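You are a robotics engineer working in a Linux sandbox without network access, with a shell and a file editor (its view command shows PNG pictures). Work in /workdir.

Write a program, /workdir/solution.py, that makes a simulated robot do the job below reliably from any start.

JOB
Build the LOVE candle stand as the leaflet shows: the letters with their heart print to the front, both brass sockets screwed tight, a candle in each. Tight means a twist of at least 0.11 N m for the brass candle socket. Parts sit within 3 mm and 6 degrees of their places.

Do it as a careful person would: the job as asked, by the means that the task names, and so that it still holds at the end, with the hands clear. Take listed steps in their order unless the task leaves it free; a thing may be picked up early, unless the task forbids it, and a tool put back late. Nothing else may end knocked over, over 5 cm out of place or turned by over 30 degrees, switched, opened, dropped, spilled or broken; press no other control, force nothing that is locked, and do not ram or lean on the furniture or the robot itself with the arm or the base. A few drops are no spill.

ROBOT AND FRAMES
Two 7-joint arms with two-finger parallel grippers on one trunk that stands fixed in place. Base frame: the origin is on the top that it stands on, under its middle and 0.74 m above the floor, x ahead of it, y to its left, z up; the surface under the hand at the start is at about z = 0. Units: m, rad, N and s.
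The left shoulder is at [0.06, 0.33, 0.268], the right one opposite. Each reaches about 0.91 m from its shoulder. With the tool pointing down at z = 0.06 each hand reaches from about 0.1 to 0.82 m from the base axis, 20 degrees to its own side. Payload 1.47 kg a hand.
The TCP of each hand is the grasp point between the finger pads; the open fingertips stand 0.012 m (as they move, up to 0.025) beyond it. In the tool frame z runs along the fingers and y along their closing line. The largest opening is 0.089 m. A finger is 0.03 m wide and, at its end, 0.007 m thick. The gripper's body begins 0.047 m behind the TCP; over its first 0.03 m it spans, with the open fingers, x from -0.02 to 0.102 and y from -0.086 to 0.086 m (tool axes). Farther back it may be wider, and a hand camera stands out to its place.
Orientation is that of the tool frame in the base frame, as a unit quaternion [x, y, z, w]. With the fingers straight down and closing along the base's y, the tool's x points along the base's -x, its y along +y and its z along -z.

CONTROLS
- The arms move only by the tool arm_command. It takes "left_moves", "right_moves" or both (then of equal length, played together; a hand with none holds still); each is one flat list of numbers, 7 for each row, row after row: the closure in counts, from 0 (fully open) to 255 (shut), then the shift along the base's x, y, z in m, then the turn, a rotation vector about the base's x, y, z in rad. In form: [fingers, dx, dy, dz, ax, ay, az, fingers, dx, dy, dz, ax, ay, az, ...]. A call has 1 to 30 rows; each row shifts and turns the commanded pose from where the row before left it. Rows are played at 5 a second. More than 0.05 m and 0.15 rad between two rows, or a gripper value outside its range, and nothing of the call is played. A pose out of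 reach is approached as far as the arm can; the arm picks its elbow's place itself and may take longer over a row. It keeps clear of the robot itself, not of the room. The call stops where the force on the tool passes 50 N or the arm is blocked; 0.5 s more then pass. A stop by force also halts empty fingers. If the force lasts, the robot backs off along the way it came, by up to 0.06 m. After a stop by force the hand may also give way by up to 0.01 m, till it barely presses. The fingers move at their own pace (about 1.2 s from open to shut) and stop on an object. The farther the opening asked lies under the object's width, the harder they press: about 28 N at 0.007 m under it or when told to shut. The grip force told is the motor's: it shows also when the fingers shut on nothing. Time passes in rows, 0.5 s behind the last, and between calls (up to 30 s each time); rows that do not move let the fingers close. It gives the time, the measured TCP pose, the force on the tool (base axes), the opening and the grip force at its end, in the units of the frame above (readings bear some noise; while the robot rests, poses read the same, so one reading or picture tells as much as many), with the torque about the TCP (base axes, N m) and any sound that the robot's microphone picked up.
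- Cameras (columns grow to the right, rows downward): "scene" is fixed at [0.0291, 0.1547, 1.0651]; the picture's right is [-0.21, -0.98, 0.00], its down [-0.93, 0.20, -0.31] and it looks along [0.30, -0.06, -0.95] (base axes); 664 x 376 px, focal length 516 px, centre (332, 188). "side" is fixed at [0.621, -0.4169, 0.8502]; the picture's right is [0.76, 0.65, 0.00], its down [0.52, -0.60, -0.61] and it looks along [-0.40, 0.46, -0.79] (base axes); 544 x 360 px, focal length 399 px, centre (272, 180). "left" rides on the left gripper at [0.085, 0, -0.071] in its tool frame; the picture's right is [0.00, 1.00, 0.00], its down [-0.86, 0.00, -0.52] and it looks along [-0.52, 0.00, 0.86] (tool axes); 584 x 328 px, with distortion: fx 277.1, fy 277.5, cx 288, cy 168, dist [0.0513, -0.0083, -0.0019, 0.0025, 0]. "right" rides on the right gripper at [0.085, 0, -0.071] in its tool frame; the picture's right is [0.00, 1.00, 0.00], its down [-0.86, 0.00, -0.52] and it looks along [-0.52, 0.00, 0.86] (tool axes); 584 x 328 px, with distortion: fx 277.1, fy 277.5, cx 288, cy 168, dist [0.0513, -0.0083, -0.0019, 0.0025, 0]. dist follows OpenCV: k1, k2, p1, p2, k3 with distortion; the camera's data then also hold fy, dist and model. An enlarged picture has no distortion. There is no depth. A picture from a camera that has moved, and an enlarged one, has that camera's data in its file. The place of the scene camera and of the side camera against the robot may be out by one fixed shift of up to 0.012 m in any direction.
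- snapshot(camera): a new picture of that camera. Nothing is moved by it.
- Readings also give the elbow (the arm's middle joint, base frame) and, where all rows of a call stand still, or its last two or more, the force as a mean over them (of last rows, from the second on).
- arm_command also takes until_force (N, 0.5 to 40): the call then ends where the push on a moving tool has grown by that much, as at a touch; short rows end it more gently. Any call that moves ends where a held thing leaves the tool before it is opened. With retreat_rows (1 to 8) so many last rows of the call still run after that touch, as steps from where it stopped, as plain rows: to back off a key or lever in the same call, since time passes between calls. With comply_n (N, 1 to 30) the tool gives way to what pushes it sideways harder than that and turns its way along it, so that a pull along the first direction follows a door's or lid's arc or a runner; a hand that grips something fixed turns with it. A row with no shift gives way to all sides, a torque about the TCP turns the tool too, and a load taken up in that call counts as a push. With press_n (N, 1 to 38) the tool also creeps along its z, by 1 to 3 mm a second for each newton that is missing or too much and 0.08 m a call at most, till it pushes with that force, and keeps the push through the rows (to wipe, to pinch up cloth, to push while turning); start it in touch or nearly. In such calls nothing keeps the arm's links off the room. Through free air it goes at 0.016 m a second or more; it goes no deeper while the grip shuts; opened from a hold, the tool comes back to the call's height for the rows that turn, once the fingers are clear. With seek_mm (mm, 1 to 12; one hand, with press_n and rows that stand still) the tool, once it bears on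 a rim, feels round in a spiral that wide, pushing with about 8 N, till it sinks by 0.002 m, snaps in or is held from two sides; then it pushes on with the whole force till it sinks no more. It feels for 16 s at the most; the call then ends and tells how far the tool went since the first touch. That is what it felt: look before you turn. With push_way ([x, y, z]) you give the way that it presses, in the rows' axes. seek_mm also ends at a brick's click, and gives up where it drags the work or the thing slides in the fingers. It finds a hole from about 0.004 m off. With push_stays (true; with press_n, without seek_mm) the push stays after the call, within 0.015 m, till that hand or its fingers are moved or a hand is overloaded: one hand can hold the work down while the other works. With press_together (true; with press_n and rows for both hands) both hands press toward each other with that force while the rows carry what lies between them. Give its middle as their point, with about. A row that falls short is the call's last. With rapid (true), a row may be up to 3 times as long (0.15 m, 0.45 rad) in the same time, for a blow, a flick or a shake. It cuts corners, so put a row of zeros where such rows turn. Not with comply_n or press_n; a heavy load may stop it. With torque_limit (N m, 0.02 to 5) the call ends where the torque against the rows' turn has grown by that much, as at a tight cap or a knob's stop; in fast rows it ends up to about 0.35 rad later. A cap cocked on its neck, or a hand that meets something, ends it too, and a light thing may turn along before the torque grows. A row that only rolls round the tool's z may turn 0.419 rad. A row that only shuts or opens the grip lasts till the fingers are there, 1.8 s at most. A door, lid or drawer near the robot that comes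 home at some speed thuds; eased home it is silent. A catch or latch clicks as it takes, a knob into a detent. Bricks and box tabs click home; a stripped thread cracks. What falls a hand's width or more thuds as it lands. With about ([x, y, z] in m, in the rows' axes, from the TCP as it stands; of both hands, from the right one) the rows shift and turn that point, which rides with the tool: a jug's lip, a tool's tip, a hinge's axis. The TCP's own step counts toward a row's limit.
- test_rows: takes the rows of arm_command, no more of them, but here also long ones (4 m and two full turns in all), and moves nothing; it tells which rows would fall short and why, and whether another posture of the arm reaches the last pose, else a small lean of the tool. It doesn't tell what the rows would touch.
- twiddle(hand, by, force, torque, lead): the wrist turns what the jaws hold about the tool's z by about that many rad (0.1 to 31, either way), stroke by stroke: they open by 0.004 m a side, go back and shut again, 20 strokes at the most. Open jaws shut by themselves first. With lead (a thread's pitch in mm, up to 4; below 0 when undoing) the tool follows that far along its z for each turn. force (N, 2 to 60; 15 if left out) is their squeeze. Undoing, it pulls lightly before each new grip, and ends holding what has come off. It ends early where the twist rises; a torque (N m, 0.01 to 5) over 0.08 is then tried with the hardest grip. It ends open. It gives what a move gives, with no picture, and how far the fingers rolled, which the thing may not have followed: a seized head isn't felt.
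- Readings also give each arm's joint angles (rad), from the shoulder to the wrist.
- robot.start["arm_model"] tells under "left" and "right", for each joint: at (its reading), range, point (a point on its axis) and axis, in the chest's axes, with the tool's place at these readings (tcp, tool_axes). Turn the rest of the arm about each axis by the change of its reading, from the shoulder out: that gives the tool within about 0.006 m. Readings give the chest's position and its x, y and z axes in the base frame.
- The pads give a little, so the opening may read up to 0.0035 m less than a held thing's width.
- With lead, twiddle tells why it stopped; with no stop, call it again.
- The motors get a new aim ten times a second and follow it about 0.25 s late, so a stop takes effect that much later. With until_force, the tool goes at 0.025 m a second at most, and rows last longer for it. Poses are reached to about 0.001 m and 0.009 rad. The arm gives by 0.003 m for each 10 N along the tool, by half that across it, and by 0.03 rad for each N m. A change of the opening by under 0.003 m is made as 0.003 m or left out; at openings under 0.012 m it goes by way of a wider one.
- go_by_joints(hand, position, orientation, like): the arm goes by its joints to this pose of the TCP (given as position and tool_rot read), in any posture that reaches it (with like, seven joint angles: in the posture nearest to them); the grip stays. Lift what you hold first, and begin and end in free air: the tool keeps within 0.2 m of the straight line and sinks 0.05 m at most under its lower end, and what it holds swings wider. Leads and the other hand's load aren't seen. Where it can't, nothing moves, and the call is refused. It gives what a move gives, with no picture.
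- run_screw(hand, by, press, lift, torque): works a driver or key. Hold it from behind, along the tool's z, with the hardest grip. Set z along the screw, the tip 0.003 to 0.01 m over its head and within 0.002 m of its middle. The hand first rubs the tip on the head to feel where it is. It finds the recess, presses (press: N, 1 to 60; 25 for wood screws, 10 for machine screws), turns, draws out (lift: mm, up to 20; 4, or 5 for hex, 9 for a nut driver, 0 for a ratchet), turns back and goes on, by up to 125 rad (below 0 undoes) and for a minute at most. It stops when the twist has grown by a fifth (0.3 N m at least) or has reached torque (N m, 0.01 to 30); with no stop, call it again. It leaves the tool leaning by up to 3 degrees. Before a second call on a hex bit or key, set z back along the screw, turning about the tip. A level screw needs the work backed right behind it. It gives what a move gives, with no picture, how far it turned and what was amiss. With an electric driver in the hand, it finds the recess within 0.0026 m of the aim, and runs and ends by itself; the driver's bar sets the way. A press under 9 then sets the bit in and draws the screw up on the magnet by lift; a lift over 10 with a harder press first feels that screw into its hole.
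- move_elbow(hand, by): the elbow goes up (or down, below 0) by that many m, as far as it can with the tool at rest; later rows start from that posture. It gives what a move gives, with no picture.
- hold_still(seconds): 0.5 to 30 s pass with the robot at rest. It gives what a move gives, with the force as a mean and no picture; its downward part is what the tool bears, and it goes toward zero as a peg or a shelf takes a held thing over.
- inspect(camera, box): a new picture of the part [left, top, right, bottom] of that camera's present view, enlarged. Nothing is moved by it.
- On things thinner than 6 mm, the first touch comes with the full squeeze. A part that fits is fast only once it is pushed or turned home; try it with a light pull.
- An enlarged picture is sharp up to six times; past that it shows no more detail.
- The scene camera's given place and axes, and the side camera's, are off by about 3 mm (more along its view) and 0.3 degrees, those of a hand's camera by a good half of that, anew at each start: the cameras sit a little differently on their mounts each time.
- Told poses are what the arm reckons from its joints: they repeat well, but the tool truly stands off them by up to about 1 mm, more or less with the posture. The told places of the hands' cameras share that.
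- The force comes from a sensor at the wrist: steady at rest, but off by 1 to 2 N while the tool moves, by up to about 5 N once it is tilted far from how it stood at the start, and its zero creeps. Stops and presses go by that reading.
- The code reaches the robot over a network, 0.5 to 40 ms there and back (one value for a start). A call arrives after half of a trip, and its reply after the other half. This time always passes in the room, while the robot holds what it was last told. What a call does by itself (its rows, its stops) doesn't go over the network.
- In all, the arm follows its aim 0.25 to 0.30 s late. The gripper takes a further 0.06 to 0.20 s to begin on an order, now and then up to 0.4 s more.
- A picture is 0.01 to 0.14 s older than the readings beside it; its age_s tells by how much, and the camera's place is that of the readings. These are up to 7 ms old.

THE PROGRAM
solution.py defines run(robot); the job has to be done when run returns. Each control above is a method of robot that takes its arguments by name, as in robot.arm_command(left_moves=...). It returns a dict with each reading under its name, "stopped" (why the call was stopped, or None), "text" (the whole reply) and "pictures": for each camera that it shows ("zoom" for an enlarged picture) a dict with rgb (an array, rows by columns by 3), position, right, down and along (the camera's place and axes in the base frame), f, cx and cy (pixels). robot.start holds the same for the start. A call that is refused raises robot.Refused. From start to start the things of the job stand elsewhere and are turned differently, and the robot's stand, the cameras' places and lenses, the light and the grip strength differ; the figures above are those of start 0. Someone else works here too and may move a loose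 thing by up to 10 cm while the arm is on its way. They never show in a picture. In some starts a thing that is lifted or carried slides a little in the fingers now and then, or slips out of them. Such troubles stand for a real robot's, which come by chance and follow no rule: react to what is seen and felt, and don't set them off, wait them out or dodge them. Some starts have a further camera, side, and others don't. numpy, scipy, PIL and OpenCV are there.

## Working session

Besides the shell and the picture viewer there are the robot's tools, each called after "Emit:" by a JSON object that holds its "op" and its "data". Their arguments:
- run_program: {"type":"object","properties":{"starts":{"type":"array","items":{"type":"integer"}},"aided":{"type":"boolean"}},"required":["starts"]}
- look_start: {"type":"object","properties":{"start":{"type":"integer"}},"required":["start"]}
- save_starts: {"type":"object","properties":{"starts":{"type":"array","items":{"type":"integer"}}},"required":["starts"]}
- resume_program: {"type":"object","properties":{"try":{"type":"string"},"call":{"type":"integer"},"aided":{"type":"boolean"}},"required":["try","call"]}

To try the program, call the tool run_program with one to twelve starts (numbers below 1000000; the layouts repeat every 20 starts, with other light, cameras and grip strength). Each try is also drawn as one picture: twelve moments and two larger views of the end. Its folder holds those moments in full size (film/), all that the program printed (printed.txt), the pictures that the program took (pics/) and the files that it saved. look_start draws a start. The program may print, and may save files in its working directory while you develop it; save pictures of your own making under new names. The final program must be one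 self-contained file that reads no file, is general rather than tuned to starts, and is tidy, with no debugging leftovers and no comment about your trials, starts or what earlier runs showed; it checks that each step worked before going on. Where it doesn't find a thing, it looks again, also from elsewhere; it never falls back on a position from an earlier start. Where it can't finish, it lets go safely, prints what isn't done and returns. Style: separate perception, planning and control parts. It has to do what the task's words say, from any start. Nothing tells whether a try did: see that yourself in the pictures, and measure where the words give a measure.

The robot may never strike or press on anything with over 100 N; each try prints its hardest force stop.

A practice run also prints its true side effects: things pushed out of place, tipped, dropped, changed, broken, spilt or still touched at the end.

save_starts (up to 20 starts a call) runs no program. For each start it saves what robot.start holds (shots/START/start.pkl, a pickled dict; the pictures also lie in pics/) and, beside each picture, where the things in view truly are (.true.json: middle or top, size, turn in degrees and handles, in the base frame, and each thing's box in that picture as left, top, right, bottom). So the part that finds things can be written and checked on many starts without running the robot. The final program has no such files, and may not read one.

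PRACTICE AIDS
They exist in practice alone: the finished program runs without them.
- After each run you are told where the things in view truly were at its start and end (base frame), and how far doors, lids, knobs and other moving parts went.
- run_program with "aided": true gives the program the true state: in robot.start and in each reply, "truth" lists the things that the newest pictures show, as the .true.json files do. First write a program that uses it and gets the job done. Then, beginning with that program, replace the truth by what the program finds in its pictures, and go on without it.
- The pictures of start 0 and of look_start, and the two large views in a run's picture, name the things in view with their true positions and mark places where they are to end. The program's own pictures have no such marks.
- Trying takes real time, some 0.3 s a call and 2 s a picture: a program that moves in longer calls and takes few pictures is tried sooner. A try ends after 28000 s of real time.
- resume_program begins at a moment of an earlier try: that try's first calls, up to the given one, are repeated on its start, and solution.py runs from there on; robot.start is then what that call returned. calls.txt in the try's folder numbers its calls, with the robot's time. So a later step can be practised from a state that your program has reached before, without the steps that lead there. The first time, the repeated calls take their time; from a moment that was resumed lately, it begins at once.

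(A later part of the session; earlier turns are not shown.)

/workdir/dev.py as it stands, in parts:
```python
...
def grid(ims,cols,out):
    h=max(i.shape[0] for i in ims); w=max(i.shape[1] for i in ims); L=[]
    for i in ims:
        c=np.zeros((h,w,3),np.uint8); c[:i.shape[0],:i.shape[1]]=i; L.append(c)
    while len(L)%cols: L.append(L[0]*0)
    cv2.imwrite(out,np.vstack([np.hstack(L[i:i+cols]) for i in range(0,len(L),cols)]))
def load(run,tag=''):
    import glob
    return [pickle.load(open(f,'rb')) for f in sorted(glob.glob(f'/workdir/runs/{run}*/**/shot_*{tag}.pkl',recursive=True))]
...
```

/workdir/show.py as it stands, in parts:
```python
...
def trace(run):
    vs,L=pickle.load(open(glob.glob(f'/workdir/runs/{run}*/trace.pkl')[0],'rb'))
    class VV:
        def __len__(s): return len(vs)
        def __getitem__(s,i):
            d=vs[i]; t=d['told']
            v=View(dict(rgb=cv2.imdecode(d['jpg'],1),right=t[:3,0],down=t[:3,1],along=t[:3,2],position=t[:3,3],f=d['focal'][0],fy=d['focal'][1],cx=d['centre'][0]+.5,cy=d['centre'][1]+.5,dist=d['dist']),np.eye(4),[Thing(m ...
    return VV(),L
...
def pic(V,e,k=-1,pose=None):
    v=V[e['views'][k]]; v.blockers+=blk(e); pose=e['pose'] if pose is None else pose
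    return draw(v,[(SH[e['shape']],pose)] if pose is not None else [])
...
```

```bash
cd /workdir && cat src/j_job.py; cat tracer.py; cat solution.py; cat show.py; ls
```

```text
# =============================================================================
# The job
# =============================================================================

TABLE = ((0.10, 0.62), (-0.62, 0.64))
BEHIND = ((0.40, 0.90), (-0.50, 0.50))


def around(point, reach):
    return tuple((c - reach, c + reach) for c in point[:2])


class Job:
    def __init__(self, robot):
        readings = dict(robot.start)
        self.robot, self.scene = robot, Scene()
        self.hands = [Hand(robot, readings, side, self.scene) for side in ("left", "right")]

    def hand_for(self, point):
        """The hand on that side of the stand."""
        return max(self.hands, key=lambda hand: hand.outward * (point[1] - self.scene.stand.pose[1, 3]))

    def park(self, hand):
        """Takes the hand up and off to its own side of the stand."""
        stand, outward = self.scene.stand, hand.outward
        y = 0.3 * outward if stand is None else np.clip(stand.pose[1, 3] + 0.4 * outward, -0.5, 0.5)
        goal = shift(0.42, y, 0.30) @ pointing_down(np.pi)
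        if np.linalg.norm(goal[:3, 3] - hand.aim[:3, 3]) > 0.03:
            hand.travel(goal)

    def call(self, hand):
        """Makes room for one hand to work."""
        for other in self.hands:
            if other is not hand:
                self.park(other)

    def overview(self):
        """Pictures of the whole table, two by each hand."""
        views = []
        for hand in self.hands:
            hand.set_opening(FULL_OPENING)
            self.park(hand)
            views.append(hand.look())
        for hand in self.hands:
            hand.travel(shift(0.45, 0.1 * hand.outward, 0.30) @ pointing_down(np.pi + 0.5 * hand.outward))
            views.append(hand.look())
            self.park(hand)
        return views

    def find_fixtures(self, views):
        scene = self.scene
        stands = identify(views, [STAND], lambda shape: [shift(z=STAND_TOP)], TABLE, [], 0.3)
        if not stands:
            raise Setback("the stand is not to be seen")
        if scene.stand and abs(wrap(yaw_of(stands[0].pose) - yaw_of(scene.stand.pose))) > np.pi / 2:
            stands[0].pose = stands[0].pose @ turn(z=np.pi)
        scene.stand = stands[0]
        scene.fixtures = identify(views, BOARDS, lambda shape: [shift(z=BOARD_TOP)], TABLE, stands, 0.35)
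        above = View(self.robot.snapshot(camera="scene")["pictures"]["scene"])
        scene.fixtures += identify(views + [above], [LEAFLET], lambda shape: [np.eye(4)], BEHIND, [], 0.35)

    def calibrate_camera(self, hand):
        """Turns the hand over the stand to learn how its camera sits, and just how the stand lies."""
        self.call(hand)
        stand, views = self.scene.stand, []
        over = shift(*stand.pose[:2, 3], 0.16)
        for swing in (-1.6, -0.55, 0.55, 1.6):
            hand.travel(over @ pointing_down(hand.kinematics.bearing(over) + np.pi + swing))
            views.append(hand.look())
        error, seen = max((calibrate(views, stand.pose @ turn(z=yaw)) for yaw in (0, np.pi)),
                          key=lambda result: result[1].support)
        if seen.support < 0.8:
            raise Setback("the stand does not show clearly")
        hand.mount_error, hand.calibrated, stand.pose = error, True, seen.pose

    def review_seats(self):
        """Looks at the stand from two sides, and notes which parts are in their seats."""
        scene, stand = self.scene, self.scene.stand
        hand = max(self.hands, key=lambda h: h.outward * (stand.pose[1, 3] - 0.05))
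        self.call(hand)
        hand.set_opening(FULL_OPENING)
        square = wrap(2 * (yaw_of(stand.pose) + np.pi / 2 - hand.kinematics.bearing(stand.pose))) / 2
        swings, views = square + np.array([-0.4, 0.4, 0.0, -0.8, 0.8]), []
        tools = viewpoints(hand.kinematics, hand.mount, hand.obstacles(), stand.middle + 0.04 * UP, 0.3, swings)
        for tool in itertools.islice(tools, 2):
            hand.travel(tool)
            views += [hand.look(carry(stand.pose, (x, 0, 0.04)), 0.1) for x in (-0.09, 0.09)]
        hand.refit(stand, views, ON_TABLE)
        expected = {seat: Thing(seat.shape, scene.seat_pose(seat)) for seat in SEATS}
        filled = []
        for seat, part in expected.items():
            blockers = [stand] + [expected[other] for other in scene.filled if other is not seat]
            seen = track(views, part, IN_SEAT, 3 * IN_SEAT, blockers, part.pose)
            if seen.support > 0.55 and scene.is_in(seat, seen):
                if seat.shape is SOCKET and seat not in scene.filled:
                    scene.loose.append(seen)
                elif seat.shape.name in "OV" and print_faces_front(views, *seen, blockers) is False:
                    scene.loose.append(Thing(seat.shape, seen.pose @ turn(z=np.pi)))
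                else:
                    filled.append(seat)
        scene.filled = filled

    def examine(self, point, reach, shapes):
        """Looks at a place from several sides for parts of these shapes."""
        def rests_of(shape):
            return [shift(z=CANDLE_HOLE_FLOOR if shape is CANDLE else BOARD_TOP)]

        scene, hand, views = self.scene, self.hand_for(point), []
        self.call(hand)
        hand.set_opening(FULL_OPENING)
        for tool in viewpoints(hand.kinematics, hand.mount, hand.obstacles(), point, 0.3, (-0.7, 0.7, 0.0, 1.6, -1.6)):
            hand.travel(tool)
            views.append(hand.look(point, 1.3 * reach))
            if len(views) >= 2:
                wanted = [shape for shape in scene.missing() if shape in shapes]
                for part in identify(views, wanted, rests_of, around(point, reach), scene.things(), 0.6):
                    if part.shape.name in "OV":
                        front = print_faces_front(views, *part, scene.things())
                        if front is None:
                            continue
                        part.pose = part.pose @ turn(z=0 if front else np.pi)
                    scene.loose.append(part)
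                if not any(shape in shapes for shape in scene.missing()):
                    return

    def find_parts(self):
        for board in self.scene.boards():
            shapes = list(LETTERS.values()) if board.shape is LETTER_BOARD else [SOCKET, CANDLE]
            if any(shape in shapes for shape in self.scene.missing()):
                self.examine(board.middle + 0.04 * UP, 0.11, shapes)

    def survey(self):
        self.find_fixtures(self.overview())
        self.scene.loose = []
        if all(hand.calibrated for hand in self.hands):
            self.review_seats()
        for hand in self.hands:
            if not hand.calibrated:
                self.calibrate_camera(hand)
        self.find_parts()

    def plan_for(self, seat, part):
        """The transfer of this part to the seat, the hand for it and, for a socket, the arc to turn it in."""
        hand, goal = self.hand_for(part.middle), self.scene.seat_pose(seat)
        obstacles, targets, arc = hand.obstacles([part]), alike(seat.shape, goal), None
        if seat.shape is SOCKET:
            arc = screwing_arc(hand.kinematics, obstacles, (goal @ SOCKET_GRASP.tool)[:3, 3])
            targets = [placed(*goal[:3, 3], arc[0])] if arc else []
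        return plan_transfer(hand.kinematics, obstacles, part, targets, grasps_of(seat.shape)), hand, part, arc

    def fill(self, seat):
        scene = self.scene
        parts = [part for part in scene.loose if part.shape is seat.shape]
        started = [part for part in parts if scene.is_in(seat, part) and seat.shape is SOCKET]
        if not parts:
            raise Setback(f"the {seat.name} is not to be seen")
        plan, hand, part, arc = min((self.plan_for(seat, part) for part in started or parts), key=lambda p: p[0].cost)
        if plan.grasp is None:
            raise Setback(f"the {seat.name} is out of reach")
        self.call(hand)
        part.pose = at_height(plan.target, part.pose[2, 3]) if started else plan.source
        turned = inverse(scene.seat_pose(seat)) @ plan.target
        hand.take(part, plan.grasp)
        if not started:
            hand.lift()
            hand.carry_to(seat, turned)
            hand.put_in(seat, turned)
        if arc:
            hand.screw(seat, *arc)
        else:
            hand.let_go()
            hand.check_seat(seat)
        scene.filled.append(seat)

    def free_hands(self):
        for hand in self.hands:
            hand.aim = hand.tool
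            if hand.load and hand.opening < 4 * MM:
                hand.load = None
            if hand.load:
                hand.feel_down(raised(hand.aim, -0.15))
                hand.let_go()
            hand.move(at_height(hand.aim, max(hand.aim[2, 3], 0.25)))

    def work(self):
        for _ in range(3):
            try:
                self.free_hands()
                self.survey()
                for seat in SEATS:
                    if seat not in self.scene.filled:
                        self.fill(seat)
                self.review_seats()
                if len(self.scene.filled) == len(SEATS):
                    break
            except Setback as setback:
                print("Setback:", setback)
        for hand in self.hands:
            self.park(hand)
        undone = [seat.name for seat in SEATS if seat not in self.scene.filled]
        print("Not done: " + ", ".join(undone) if undone else "Done.")


def run(robot):
    Job(robot).work()
"""dev-only tracing: wraps the core with logs and overlay pictures"""
import core, pickle, traceback, time, os
from dev import *
LOG=[]; N=[0]; VIEWS={}
def log(*a): print(*a,flush=True)
def short(T): return f'({T[0,3]*1e3:.1f} {T[1,3]*1e3:.1f} {T[2,3]*1e3:.1f} y{np.degrees(yaw_of(T)):.1f} t{np.degrees(tilt_of(T)):.1f})'
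def pack(v):
    k=id(v)
    if k not in VIEWS: VIEWS[k]=(v,len(VIEWS))
    return VIEWS[k][1]
def dump():
    vs=[dict(jpg=cv2.imencode('.png',v.rgb)[1],told=v.told,pose=v.pose,focal=v.focal,centre=v.centre,dist=v.distortion,hand=[(getattr(v,'op',89),b[1]) for b in map(tuple,v.blockers)]) for v,_ in VIEWS.values()]
    pickle.dump((vs,LOG),open('trace.pkl','wb'))
_look=core.Arm.look
class Spy:
    def __init__(s,r): s.r=r; s.truth=None; s.start=r.start; s.Refused=r.Refused
    def __getattr__(s,n):
        f=getattr(s.r,n)
        def g(**k):
            x=f(**k)
            if n in('snapshot','inspect'): s.truth=x.get('truth')
            return x
        return g
SEEN={}
def truth_log(h):
    for t in h.robot.truth or []:
        c=np.array(t.get('middle',t.get('centre',[0,0,0])),float); n=t['name']
        if h.load and np.linalg.norm(c-h.held.middle)<0.04 and ('socket' in n)==(h.load.shape is SOCKET) and 'stand' not in n and 'board' not in n:
            log('    true in hand',n[-8:],(carry(inverse(h.tool),c)*1e3).round(1),'est',(carry(h.load.pose,h.load.shape.middle)*1e3).round(1),{k:v for k,v in t.items() if k in('size',) or 'turn' in k or 'tilt' in k})
def look(self,*a):
    v=_look(self,*a); truth_log(self); v.op=round(self.opening/MM); pack(v); return v
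core.Arm.look=look
DEPTH=[0]
_fit=core.fit
def fit_(views,shape,guess,spread,reach=3*MM,blockers=(),pivot=None):
    r=_fit(views,shape,guess,spread,reach,blockers,pivot)
    if not DEPTH[0]:
        P=guess if pivot is None else pivot; d=inverse(P)@r.pose@inverse(guess)@P
        LOG.append(dict(kind='fit',views=[pack(v) for v in views],shape=shape.name,guess=guess,pose=r.pose,support=r.support,spread=spread,reach=reach,pivot=pivot,blockers=[(s.name,p) for s,p in blockers]))
        log(f'   fit#{len(LOG)-1} {shape.name} s{r.support:.2f} {short(r.pose)} d',(d[:3,3]*1e3).round(1),np.degrees(rotvec(d)).round(1))
    return r
core.fit=fit_
_search=core.search
def search_(views,shape,rests,area,blockers=(),**k):
    DEPTH[0]+=1; t=time.time()
    try: r=_search(views,shape,rests,area,blockers,**k)
    finally: DEPTH[0]-=1
    LOG.append(dict(kind='search',views=[pack(v) for v in views],shape=shape.name,rests=rests,area=area,kw=k,pose=r[0].pose if r else None,all=[(x.pose,x.support) for x in r],blockers=[(s.name,p) for s,p in blockers]))
    log(f'   search#{len(LOG)-1} {shape.name} {time.time()-t:.0f}s',*[f's{x.support:.2f}{short(x.pose)}' for x in r[:3]])
    return r
core.search=search_
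_cal=core.calibrate
def cal(*a,**k):
    r=_cal(*a,**k); log(f'   cal s{r[1].support:.2f}',short(r[1].pose),(r[0][:3,3]*1e3).round(1),rotvec(r[0]).round(4)); return r
core.calibrate=cal
def wrapm(cls,name):
    f=getattr(cls,name)
    def g(self,*a,**k):
        h=self if isinstance(self,core.Arm) else self.hands[0]
        try: r=f(self,*a,**k)
        except core.Setback as e:
            if not getattr(e,'said',0): log('!! SETBACK in',name,e); e.said=1
            raise
        if isinstance(self,core.Arm):
            log(f' {name} t{h.readings["time_s"]:.0f} {h.side[0]} tool({h.tool[0,3]*1e3:.1f} {h.tool[1,3]*1e3:.1f} {h.tool[2,3]*1e3:.1f} h{np.degrees(heading_of(h.tool)):.0f}) w{h.opening*1e3:.1f} ey{h.elbow[1]:.2f} j4 {h.joints[3]:.2f}',('load'+short(h.held.pose)) if h.load else '',r if isinstance(r,(bool,float,str)) else '')
        else: log(f'== {name} t{h.readings["time_s"]:.0f}',getattr(a[0],'name','') if a else '')
        return r
    setattr(cls,name,g)
_note=core.Arm._note
def note(self,reply):
    r=_note(self,reply); self.readings['truth']=reply.get('truth')
    for l in reply['text'].split('\n'):
        if not (l.startswith(('left_','right_','chest','time_s','truth')) or 'allow a turn' in l or 'as much as was asked' in l or 'amount asked' in l or not l.strip()): log('    |',l[:230])
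    ELB[0]=max(ELB[0],self.readings['left_elbow'][1])
    return r
ELB=[0]
core.Arm._note=note
for n in ('take','lift','carry_to','put_in','screw','let_go','check_seat','feel_down','steady_twist','adopt'): wrapm(core.Hand,n)
for n in ('survey','fill','review_seats','free_hands'): wrapm(core.Job,n)
_follow=core.Arm.follow
def follow(self,poses,**k):
    q=self.joints; r=_follow(self,poses,**k)
    if len(poses)>3 and self.side=='left':
        K=self.kinematics; e=K.trace(q,poses)[1]
        if e>0.008: log(f'!! elbow excess {e:.2f} room {K.elbow_room:.2f} t{self.readings["time_s"]:.0f} real {self.elbow.round(2)} tool {self.tool[:3,3].round(2)}')
    return r
core.Arm.follow=follow
def run(robot):
    try: core.run(Spy(robot))
    except Exception: log(traceback.format_exc())
    dump(); log('max left elbow y',ELB[0]); 
    for _ in range(0): log('.')
import sys; sys.path.insert(0,'/workdir')
import contextlib, tracer
def run(robot):
    with open('log.txt','w') as f, contextlib.redirect_stdout(f): tracer.run(robot)
    L=open('log.txt').read().split('\n')
    print('\n'.join([l[:160] for l in L if l.startswith(('!!','Not','Done'))][:12]+[l[:160] for l in L[-4:]]))
import sys,glob
from dev import *
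SH={s.name:s for s in [STAND,LEAFLET,SOCKET,CANDLE,*BOARDS,*LETTERS.values()]}
def trace(run):
    vs,L=pickle.load(open(glob.glob(f'/workdir/runs/{run}*/trace.pkl')[0],'rb'))
    class VV:
        def __len__(s): return len(vs)
        def __getitem__(s,i):
            d=vs[i]; t=d['told']
            v=View(dict(rgb=cv2.imdecode(d['jpg'],1),right=t[:3,0],down=t[:3,1],along=t[:3,2],position=t[:3,3],f=d['focal'][0],fy=d['focal'][1],cx=d['centre'][0]+.5,cy=d['centre'][1]+.5,dist=d['dist']),np.eye(4),[Thing(make_hand(o,False),p) for o,p in d['hand']]); v.pose=d['pose']; return v
    return VV(),L
def blk(e): return [Thing(SH[n],p) for n,p in e['blockers']]
def pic(V,e,k=-1,pose=None):
    v=V[e['views'][k]]; v.blockers+=blk(e); pose=e['pose'] if pose is None else pose
    return draw(v,[(SH[e['shape']],pose)] if pose is not None else [])
if __name__=='__main__':
    ims=[]
    for a in sys.argv[1:]:
        if 'start' in a: V,L=trace(a); continue
        if a[0]=='v': im=draw(V[int(a[1:])],[]); cv2.putText(im,a,(4,16),0,.55,(255,0,0),2); ims.append(im); continue
        e=L[int(a)]
        for k in (range(len(e['views'])) if e['kind']=='search' else [-1]):
            im=pic(V,e,k); cv2.putText(im,f"{a} {e['shape']}",(4,16),0,.55,(255,0,0),2); ims.append(im)
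    grid(ims,3 if len(ims)>4 else 2,'tmp/a.png')
__pycache__
build.sh
core.py
data.py
dev.py
f1.py
geo.py
m1.py
m2.py
m3.py
m4.py
m5.py
mont.py
pics
runs
s1.py
shots
show.py
slides.py
solution.py
src
src_w2
start0
t_2.py
t_ik.py
t_plan.py
tmp
tracer.py
v1.py
```

```bash
cd /workdir && ls runs | tail -30; ls runs/015_start101* ; ls start0/pics; cat dev.py data.py t_plan.py; cp -r src src_w3
```

```text
010_start25
010_start26
010_start27
010_start28
010_start29
010_start30
011_start31
011_start32
011_start33
011_start34
011_start35
011_start36
011_start37
011_start38
011_start39
012_start40
013_start40
013_start42
013_start44
014_start62
014_start64
014_start68
015_start101
015_start102
015_start103
015_start104
015_start105
015_start106
015_start107
015_start113
calls.txt
film
film.png
log.txt
pics
printed.txt
solution.py
trace.pkl
000_left.json
000_left.png
000_right.json
000_right.png
000_scene.json
000_scene.png
000_side.json
000_side.png
import pickle
from core import *
np.set_printoptions(precision=4,suppress=True,linewidth=200)
MOUNT=frame(np.column_stack([[0,1,0],[-0.8564,0,-0.5163],[-0.5163,0,0.8564]]),[0.085,0,-0.071])
class Dev:
    def __init__(s,robot):
        s.r=robot; s.s=robot.start; s.grip={'left':0,'right':0}; s.n=0; s.fix={'left':np.eye(4),'right':np.eye(4)}
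    def tool(s,h): return frame(Rotation.from_quat(s.s[h+'_tool_rot']).as_matrix(),s.s[h+'_position'])
    def rows(s,h,T,step=0.04,via=None):
        T0=s.tool(h); d=T[:3,3]-T0[:3,3]; rv=rotvec(T@inverse(T0)) if via is None else np.array(via)
        n=int(max(1,np.ceil(np.linalg.norm(d)/step),np.ceil(np.linalg.norm(rv)/0.14)))
        return [float(x) for _ in range(n) for x in [s.grip[h],*(d/n),*(rv/n)]]
    def cmd(s,h,rows,**k):
        s.s=s.r.arm_command(**{h+'_moves':[float(x) for x in rows]},**k)
        if s.s['stopped']: print('STOP',s.s['stopped'])
        return s.s
    def go(s,h,T,step=0.04,via=None,hold=1,**k):
        return s.cmd(h,s.rows(h,T,step,via)+[s.grip[h],0,0,0,0,0,0]*hold,**k)
    def fingers(s,h,c,n=2):
        s.grip[h]=c; return s.cmd(h,[c,0,0,0,0,0,0]*n)
    def brief(s,h,tag=''):
        x=s.s; print(tag,'t',x['time_s'],x[h+'_position'],x[h+'_tool_rot'],'F',x[h+'_ft_force'],'T',x[h+'_torque'],'w',x[h+'_width'],x[h+'_gripper_force'],'j7',x[h+'_joint angles'][6],x['stopped'])
        for l in x['text'].split('\n'):
            if not (l.startswith(('left_','right_','chest','time_s')) or 'allow a turn' in l): print('    |',l)
    def shot(s,cam,box=None,tag=''):
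        r=s.r.snapshot(camera=cam) if box is None else s.r.inspect(camera=cam,box=[int(b) for b in box])
        p=r['pictures'][cam if box is None else 'zoom']
        pickle.dump(dict(pic=p,state={k:v for k,v in s.s.items() if k!='pictures'},truth=r.get('truth'),cam=cam,fix=s.fix.get(cam)),open(f'shot_{s.n:03d}_{tag}.pkl','wb')); s.n+=1
        s.truth=r.get('truth')
        if cam in s.fix: return View(p,s.fix[cam],[(make_hand(round(1000*s.s[cam+"_width"]),False),s.tool(cam))])
        return View(p)
    def things(s,name,T=None):
        return [t for t in (T or s.r.start['truth']) if name in t['name']]
    def zoom(s,h,X,half,tag=''):
        q=carry(inverse(s.tool(h)@MOUNT),X); u=288+277*q[0]/q[2]; v=168+277*q[1]/q[2]; hh=half*277/q[2]; W,H=584,328
        return s.shot(h,[max(0,u-hh*W/H),max(0,v-hh),min(W,u+hh*W/H),min(H,v+hh)],tag)
def down(x,y,z,yaw): return shift(x,y,z)@pointing_down(yaw)
def aim(X,yaw,dist,tilt=0):
    R=pointing_down(yaw)@turn(y=tilt); C=R@MOUNT
    return shift(*(np.array(X)-dist*C[:3,2]-C[:3,3]))@R
def desc(T): return f'{T[:3,3]*1000} yaw {np.degrees(yaw_of(T)):.2f} tilt {np.degrees(tilt_of(T)):.2f}'
def draw(view,items,scale=1):
    im=cv2.resize(view.rgb,None,fx=scale,fy=scale,interpolation=cv2.INTER_CUBIC)[:,:,::-1].copy()
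    for shape,pose in items:
        if shape.name=="hand":
            for so in shape.solids: cv2.polylines(im,[cv2.convexHull((view.project(carry(pose,so.corners))*scale).astype(np.int32))],True,(255,255,0),1)
            continue
        m=EdgeMatches(view,shape,pose,0.5*MM)
        if not len(m.points): continue
        for p,ok in zip(view.project(carry(pose,m.points)),m.supported(pose)):
            cv2.circle(im,tuple(np.round(((p+.5)*scale-.5)*16).astype(int)),12,(0,255,0) if ok else (255,0,255),-1,cv2.LINE_AA,4)
    return im
def grid(ims,cols,out):
    h=max(i.shape[0] for i in ims); w=max(i.shape[1] for i in ims); L=[]
    for i in ims:
        c=np.zeros((h,w,3),np.uint8); c[:i.shape[0],:i.shape[1]]=i; L.append(c)
    while len(L)%cols: L.append(L[0]*0)
    cv2.imwrite(out,np.vstack([np.hstack(L[i:i+cols]) for i in range(0,len(L),cols)]))
def load(run,tag=''):
    import glob
    return [pickle.load(open(f,'rb')) for f in sorted(glob.glob(f'/workdir/runs/{run}*/**/shot_*{tag}.pkl',recursive=True))]
def toolof(s,h=None):
    h=h or s['cam']; return frame(Rotation.from_quat(s['state'][h+'_tool_rot']).as_matrix(),s['state'][h+'_position'])
def viewof(s):
    if s['cam'] in('left','right'): return View(s['pic'],s['fix'],[(make_hand(round(1000*s["state"][s["cam"]+"_width"]),False),toolof(s))])
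    return View(s['pic'])
import glob, json
from dev import *
from m5 import truth
def views(s):
    f=glob.glob(f'/workdir/runs/0[01][019]_start{s+20}/**/views.pkl',recursive=True)[0]; out=[]
    for rgb,told,focal,centre,dist,bl in pickle.load(open(f,'rb')):
        p=dict(rgb=rgb,right=told[:3,0],down=told[:3,1],along=told[:3,2],position=told[:3,3],f=focal[0],fy=focal[1],cx=centre[0]+.5,cy=centre[1]+.5,dist=dist)
        out.append(View(p,np.eye(4),[(make_hand(89,False),b) for b in bl]))
    return out
def true(s):
    out={}
    for t in truth(s):
        c=t['centre']; n=t['name']; y=np.radians([v for k,v in t.items() if 'turn' in k or 'yaw' in k][0])
        if n=='letter stand': k,p='stand',placed(c[0],c[1],.027,y)
        elif n.startswith('block'): k,p=n[-1].upper(),placed(c[0],c[1],.015,y)
        elif 'taper' in n: k,p='candle',placed(c[0],c[1],.003,y)
        elif 'socket' in n: k,p='socket',placed(c[0],c[1],.015,y)
        elif n=='leaflet': k,p=n,placed(c[0],c[1],0,y)@shift(y=-.096)
        else: k,p=n,placed(c[0],c[1],.015,y)
        out.setdefault(k,[]).append(p)
    return out
SH=dict(stand=STAND,leaflet=LEAFLET,socket=SOCKET,candle=CANDLE,**LETTERS); SH['letter board']=LETTER_BOARD; SH['candle board']=CANDLE_BOARD
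if __name__=='__main__':
    print(truth(0)[0])
    ims=[]
    for s in (0,7,13):
        V=views(s); T=true(s)
        for v in V[:2]+V[3:]: ims.append(draw(v,[(SH[k],p) for k in T for p in T[k]] if s==0 else []))
    grid(ims,3,'tmp/a.png')
from data import *
import sys
from multiprocessing import Pool
def pinv_path(K,q,poses):
    out=[]
    for T in poses:
        for _ in range(6):
            R,P,A=K.forward(q); e=np.r_[T[:3,3]-R[:3,3],rotvec(T@inverse(R))]
            J=np.vstack([np.cross(A,R[:3,3]-P).T,A.T])
            q=np.clip(q+J.T@np.linalg.solve(J@J.T+1e-5*np.eye(6),e),K.low,K.high)
        out.append(K.forward(q)[1][3])
    return np.array(out),q
def one(s):
    d=pickle.load(open(f'shots/{s}/start.pkl','rb')); chest=frame(np.array(d['chest axes']).T,d['chest position'])
    K={h:Kinematics(d['arm_model'][h],chest) for h in ('left','right')}
    T=true(s); sc=Scene(); sc.stand=Thing(STAND,T['stand'][0]); sc.fixtures=[Thing(SH[k],T[k][0]) for k in ('leaflet','candle board','letter board')]
    sc.loose=[Thing(SH[k],p) for k in T if k in('L','O','V','E','socket','candle') for p in T[k]]
    o=f'{s:2d} by{T["letter board"][0][1,3]:.2f} e0 {d["left_elbow"][1]:.2f} '
    for seat in SEATS:
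        part=[p for p in sc.loose if p.shape is seat.shape][0]; k=K['right' if seat.shape.walls else 'left']
        ob=Obstacles(sc.things([part]),[(0,0),(0.06,.33),(0.06,-.33)])
        pl=plan_transfer(k,ob,part,alike(seat.shape,sc.seat_pose(seat)),grasps_of(seat.shape))
        sc.loose.remove(part)
        if pl.grasp is None: o+=f'| {seat.shape.name[:2]} NONE '; sc.filled.append(seat); continue
        a,b=pl.source@pl.grasp.tool,pl.target@pl.grasp.tool
        qa,qb=k.posture(a)[0],k.posture(b)[0]; spin=k.spin_between(a,qa,b,qb)
        load=Thing(seat.shape,inverse(pl.grasp.tool)); a1=raised(a,.025); b1=raised(b,seat.entry+.035)
        P=crossing(k,ob,a1,qa,b1,pl.grasp.width,load).poses; h=P[0][2,3]
        A,B=raised(a,h-a[2,3]),raised(b,h-b[2,3])
        E,q=pinv_path(k,qa,between(a,P[0])+P)
        o+=f'| {seat.shape.name[:2]} {pl.cost:.1f}'+('' if seat.shape.walls else f' p{pl.grasp.cost/.4:.1f} j{qa[3]:.1f} e{E[:,1].max():.2f} h{h:.2f} ')
        sc.filled.append(seat)
    return o
if __name__=='__main__':
    with Pool(4) as p:
        for o in p.imap(one,(2,4,8,9,16,18)): print(o)
```

View /workdir/start0/pics/000_scene.png

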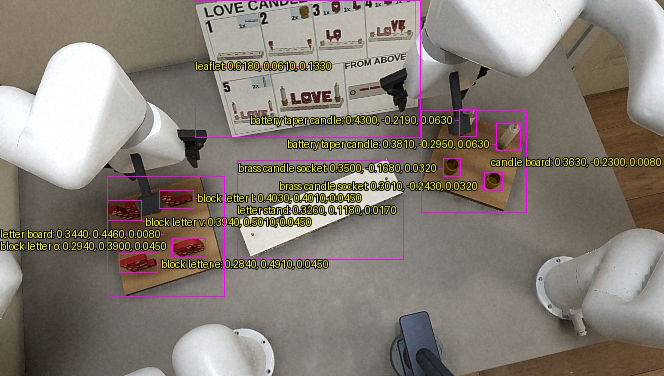

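View /workdir/start0/pics/000_side.png

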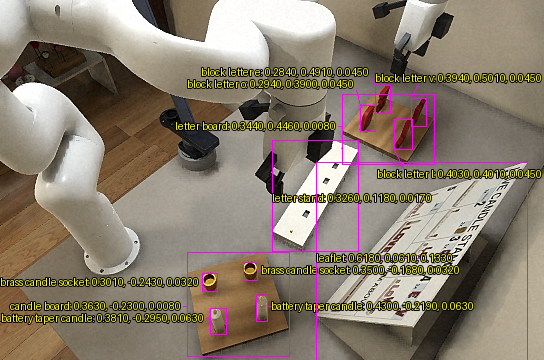

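```bash
cd /workdir && cat slides.py; python slides.py 015 | cut -c1-220 | head -30; python - <<'E'
import pickle,numpy as np
for s in range(20):
    d=pickle.load(open(f'shots/{s}/start.pkl','rb'))
    m=d['arm_model']['left']
    print(s,np.round(np.array(m['point'][0])+d['chest position'],3),np.round(d['left_elbow'],2),np.round(d['right_elbow'],2), 'side' in d['pictures'])
print(m['range'])
E
```

```text
import sys,re,glob,numpy as np
for f in sorted(glob.glob(f'runs/{sys.argv[1]}*/log.txt')):
    print(f); prev=None; t=0
    for l in open(f):
        m=re.search(r' t(\d+) ',l)
        if m: t=m.group(1)
        if l.startswith((' let_go','!! SET')): prev=None
        if l.startswith('!! SET'): print('  ',t,l[:110].strip())
        if 'true in hand' in l:
            v=[np.array(x.split(),float) for x in re.findall(r'\[([^\]]*)\]',l)[:2]]; tl=int(re.search(r"'tilt': (\d+)",l).group(1))
            if prev is not None and (np.abs(v[0]-prev[0]).max()>1.8 or abs(tl-prev[1])>1): print('  ',t,l[17:26],'moved',(v[0]-prev[0]).round(1),'tilt',prev[1],tl,'err',(v[0]-v[1]).round(1))
            prev=v[0],tl
runs/015_start101/log.txt
   152 e socket  moved [ 1.2  0.5 19.1] tilt 0 0 err [ 1.6  1.2 19. ]
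   162 e socket  moved [-0.6  0.2 -0.5] tilt 0 6 err [-3.8  1.6 -1.6]
   171 e socket  moved [ 0.3 -0.3  0.3] tilt 7 2 err [-2.1  0.8 -0.3]
   184 !! SETBACK in screw the right hand did not get there: out of reach
   304 !! SETBACK in take the socket is not where it was
   734 letter l  moved [-0.1  0.2  1.9] tilt 0 0 err [-0.3 -0.7  2.4]
   774 !! SETBACK in put_in the letter L does not go in
runs/015_start102/log.txt
   142 !! SETBACK in fill the socket by the L is not to be seen
   538 letter l  moved [-0.2  0.8  8.5] tilt 0 3 err [-0.9  1.3  9. ]
   596 !! SETBACK in put_in the letter L does not go in
   796 !! SETBACK in carry_to the left hand did not get there: stopped in row 8 (left hand): the arm was blocked (for
runs/015_start103/log.txt
   610 letter e  moved [-1.8 -0.5 -0.9] tilt 0 0 err [-1.5 -1.2 -0.2]
runs/015_start104/log.txt
runs/015_start105/log.txt
runs/015_start106/log.txt
runs/015_start107/log.txt
   459 letter l  moved [ 1.1 -0.2  3.6] tilt 0 2 err [-0.4 -0.5  4.1]
   514 !! SETBACK in put_in the letter L does not go in
   628 !! SETBACK in fill the letter L is not to be seen
   733 !! SETBACK in fill the letter L is not to be seen
runs/015_start113/log.txt
   68 !! SETBACK in survey the left hand did not get there: stopped in row 15 (left hand): the arm was blocked (fore
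   619 !! SETBACK in take the fingers met something beside the E
   712 !! SETBACK in take the fingers met something beside the E
0 [0.06  0.33  0.268] [0.02 0.57 0.45] [ 0.05 -0.35  0.56] True
1 [0.06  0.33  0.268] [0.05 0.35 0.56] [ 0.09 -0.42  0.55] True
2 [0.06  0.33  0.268] [0.06 0.34 0.56] [ 0.03 -0.53  0.49] True
3 [0.06  0.33  0.268] [0.08 0.46 0.54] [ 0.12 -0.45  0.53] True
4 [0.06  0.33  0.268] [0.02 0.38 0.56] [ 0.09 -0.43  0.55] True
5 [0.06  0.33  0.268] [0.01 0.38 0.56] [ 0.03 -0.38  0.56] True
6 [0.06  0.33  0.268] [0.05 0.33 0.57] [ 0.03 -0.53  0.48] True
7 [0.06  0.33  0.268] [-0.01  0.45  0.53] [ 0.04 -0.37  0.56] True
8 [0.06  0.33  0.268] [0.   0.43 0.54] [ 0.08 -0.32  0.56] True
9 [0.06  0.33  0.268] [0.05 0.36 0.56] [ 0.03 -0.43  0.55] True
10 [0.06  0.33  0.268] [0.01 0.42 0.55] [ 0.04 -0.39  0.56] True
11 [0.06  0.33  0.268] [0.07 0.32 0.57] [ 0.06 -0.26  0.56] True
12 [0.06  0.33  0.268] [0.17 0.51 0.47] [ 0.04 -0.42  0.55] True
13 [0.06  0.33  0.268] [0.12 0.29 0.56] [ 0.06 -0.53  0.49] True
14 [0.06  0.33  0.268] [0.19 0.29 0.53] [ 0.05 -0.25  0.56] True
15 [0.06  0.33  0.268] [0.05 0.38 0.56] [ 0.05 -0.51  0.51] True
16 [0.06  0.33  0.268] [0.03 0.43 0.55] [ 0.08 -0.46  0.54] True
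17 [0.06  0.33  0.268] [0.16 0.29 0.54] [-0.01 -0.51  0.49] True
18 [0.06  0.33  0.268] [0.05 0.39 0.56] [ 0.08 -0.45  0.54] True
19 [0.06  0.33  0.268] [0.05 0.36 0.56] [ 0.05 -0.49  0.52] True
[[-3.05433, 3.05433], [-2.02458, 2.05949], [-3.05433, 3.05433], [-0.05236, 3.15905], [-3.05433, 3.05433], [-1.65806, 3.10669], [-3.05433, 3.05433]]
```

```bash
cd /workdir && grep -n -A3 "^ take\|^ lift" runs/015_start104/log.txt | cut -c1-170 | sed -n 1,60p
```

```text
36: take t138 r tool(303.1 -350.3 47.6 h141) w29.3 ey-0.23 j4 3.00 load(304.0 -350.0 15.4 y140.9 t0.0) 
37: lift t139 r tool(303.7 -349.9 73.1 h141) w29.3 ey-0.21 j4 2.98 load(304.7 -349.6 40.9 y140.9 t0.1) 
38-    true in hand e socket [ 0.9 -0.2 15.9] est [ 0.6 -0.8 15.2] {'size': [0.03, 0.03, 0.034], 'tilt': 0}
39-   fit#15 socket s0.98 (308.5 -144.2 68.5 y-8.1 t0.1) d [0.1 1.5 0.2] [-0.1 -0.1  0. ]
40-    true in hand e socket [ 0.9 -0.2 15.9] est [ 0.6  0.7 15.4] {'size': [0.03, 0.03, 0.034], 'tilt': 0}
--
89: take t298 r tool(289.9 -261.4 47.8 h-126) w28.7 ey-0.26 j4 3.02 load(290.1 -261.1 15.3 y-125.4 t0.1) 
90: lift t300 r tool(290.1 -261.3 72.9 h-126) w28.7 ey-0.26 j4 3.00 load(290.3 -261.0 40.4 y-125.4 t0.1) 
91-    true in hand e socket [ 0.1  0.  16.3] est [ 0.3 -0.  15.5] {'size': [0.03, 0.03, 0.034], 'tilt': 0}
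92-   fit#39 socket s0.97 (224.0 143.9 83.7 y-4.0 t0.1) d [-0.2  0.9  0.1] [-0.  0.  0.]
93-    true in hand e socket [ 0.1  0.  16.3] est [ 0.1  0.9 15.6] {'size': [0.03, 0.03, 0.034], 'tilt': 0}
--
138: take t452 l tool(351.2 289.0 55.3 h-99) w11.9 ey0.30 j4 2.86 load(349.5 281.0 15.0 y-99.6 t0.0) 
139: lift t454 l tool(351.5 288.8 79.8 h-99) w11.9 ey0.30 j4 2.84 load(349.8 280.8 39.5 y-99.6 t0.0) 
140-    true in hand letter l [-8.5 -0.2 10.3] est [-8.1 -0.3  9.8] {'size': [0.048, 0.012, 0.083], 'tilt': 0}
141-   fit#62 L s0.29 (281.1 -85.3 73.0 y105.9 t0.1) d [-0.   0.1  0. ] [-0. -0.  0.]
142-    true in hand letter l [-8.5 -0.2 10.3] est [-8.1 -0.2  9.8] {'size': [0.048, 0.012, 0.083], 'tilt': 0}
--
171: take t512 l tool(240.5 298.8 56.3 h-100) w11.9 ey0.46 j4 3.16 load(239.9 298.8 15.0 y-99.8 t0.1) 
172-!! elbow excess 0.10 room 0.38 t513 real [-0.08  0.48  0.49] tool [0.24 0.3  0.08]
173: lift t513 l tool(240.8 298.8 81.1 h-100) w11.9 ey0.48 j4 3.14 load(240.2 298.8 39.8 y-99.8 t0.1) 
174-!! elbow excess 0.12 room 0.38 t519 real [0.12 0.35 0.56] tool [ 0.26 -0.03  0.11]
175-    true in hand letter o [-2.8 -0.2 10.6] est [-2.7 -0.6 10.4] {'size': [0.051, 0.012, 0.083], 'tilt': 1}
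176-   fit#76 O s0.74 (263.6 -29.2 72.7 y106.4 t0.2) d [ 0.   0.8 -0. ] [ 0.1 -0.   0.1]
--
201: take t555 l tool(367.1 379.0 55.1 h-100) w11.9 ey0.34 j4 2.81 load(366.8 379.2 15.0 y-99.6 t0.1) 
202: lift t557 l tool(366.7 379.1 79.7 h-100) w11.9 ey0.34 j4 2.79 load(366.4 379.3 39.6 y-99.6 t0.1) 
203-    true in hand letter v [-0.3  0.1  9.3] est [ 0.3 -0.4  9.6] {'size': [0.052, 0.012, 0.083], 'tilt': 0}
204-   fit#87 V s0.75 (249.2 27.4 123.2 y106.3 t0.1) d [0.  0.4 0. ] [-0.  0.  0.]
205-    true in hand letter v [-0.3  0.1  9.3] est [0.3 0.  9.6] {'size': [0.052, 0.012, 0.083], 'tilt': 0}
--
236: take t607 l tool(258.3 398.1 56.8 h80) w11.9 ey0.51 j4 2.94 load(257.9 398.0 15.0 y-100.1 t0.2) 
237-!! elbow excess 0.13 room 0.38 t609 real [-0.15  0.5   0.39] tool [0.26 0.4  0.08]
238: lift t609 l tool(258.1 398.3 82.0 h80) w11.9 ey0.50 j4 2.92 load(257.7 398.2 40.2 y-100.1 t0.2) 
239-!! elbow excess 0.12 room 0.38 t617 real [-0.05  0.29  0.54] tool [0.23 0.08 0.16]
240-    true in hand letter e [-2.6 -0.3 11.4] est [-2.7  0.6 11. ] {'size': [0.048, 0.012, 0.083], 'tilt': 0}
241-   fit#100 E s0.56 (232.3 80.9 122.9 y106.0 t0.1) d [ 0.  -0.7  0. ] [-0.1  0.  -0.1]
--
268: take t660 r tool(383.5 -246.5 87.1 h-164) w20.9 ey-0.33 j4 2.70 load(383.2 -246.3 3.0 y-164.3 t0.2) 
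269: lift t662 r tool(383.6 -246.7 112.8 h-164) w20.9 ey-0.34 j4 2.68 load(383.3 -246.5 28.7 y-164.3 t0.2) 
270-    true in hand r candle [-0.3 -0.3 24.2] est [ 0.  -0.  24.6] {'size': [0.021, 0.021, 0.119], 'tilt': 1}
271-   fit#112 candle s0.76 (305.8 -143.2 96.1 y-74.1 t0.5) d [ 0.   0.2 -0. ] [-0.4 -0.   0. ]
272-    true in hand r candle [-0.3 -0.3 24.2] est [ 0.   0.3 24.6] {'size': [0.021, 0.021, 0.119], 'tilt': 1}
--
295: take t699 r tool(396.9 -336.0 87.7 h-169) w20.9 ey-0.34 j4 2.70 load(396.9 -335.8 3.0 y-168.9 t0.0) 
296: lift t701 r tool(397.3 -335.7 113.1 h-169) w20.9 ey-0.34 j4 2.67 load(397.5 -335.5 28.4 y-169.0 t0.1) 
297-    true in hand r candle [-0.1  0.3 25.1] est [ 0.1 -0.1 25.2] {'size': [0.021, 0.021, 0.119], 'tilt': 0}
298-   fit#123 candle s0.64 (225.0 145.3 186.4 y-89.0 t0.1) d [0.  0.2 0. ] [-0.2 -0.   0. ]
299-    true in hand r candle [-0.1  0.3 25.1] est [ 0.1  0.2 25.2] {'size': [0.021, 0.021, 0.119], 'tilt': 0}
```

```bash
cd /workdir && grep -n "^ take.* l tool" -B1 -A3 runs/015_start104/log.txt | grep "fit#" | cut -c1-110; python - <<'E'
from show import *
V,L=trace('015_start104')
ims=[]
for k in (61,62,75,76,86,87,99,100,111,112):
    e=L[k]; im=pic(V,e); cv2.putText(im,f"{k} {e['shape']} {e['support']:.2f}",(4,16),0,.55,(255,0,0),2); ims.append(im)
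grid(ims[:9],3,'tmp/a.png')
E
```

```text
137-   fit#61 L s0.69 (349.5 281.0 15.0 y-99.6 t0.0) d [-0.  -0.3  0. ] [ 0.  0. -0.]
141-   fit#62 L s0.29 (281.1 -85.3 73.0 y105.9 t0.1) d [-0.   0.1  0. ] [-0. -0.  0.]
170-   fit#75 O s0.83 (239.9 298.8 15.0 y-99.8 t0.1) d [ 0.  -0.9  0. ] [-0.1 -0.  -0.1]
200-   fit#86 V s0.76 (366.8 379.2 15.0 y-99.6 t0.1) d [0.  0.2 0. ] [-0.1  0.  -0. ]
204-   fit#87 V s0.75 (249.2 27.4 123.2 y106.3 t0.1) d [0.  0.4 0. ] [-0.  0.  0.]
235-   fit#99 E s0.94 (257.9 398.0 15.0 y-100.1 t0.2) d [-0.   0.4  0. ] [ 0.2 -0.   0.1]
```

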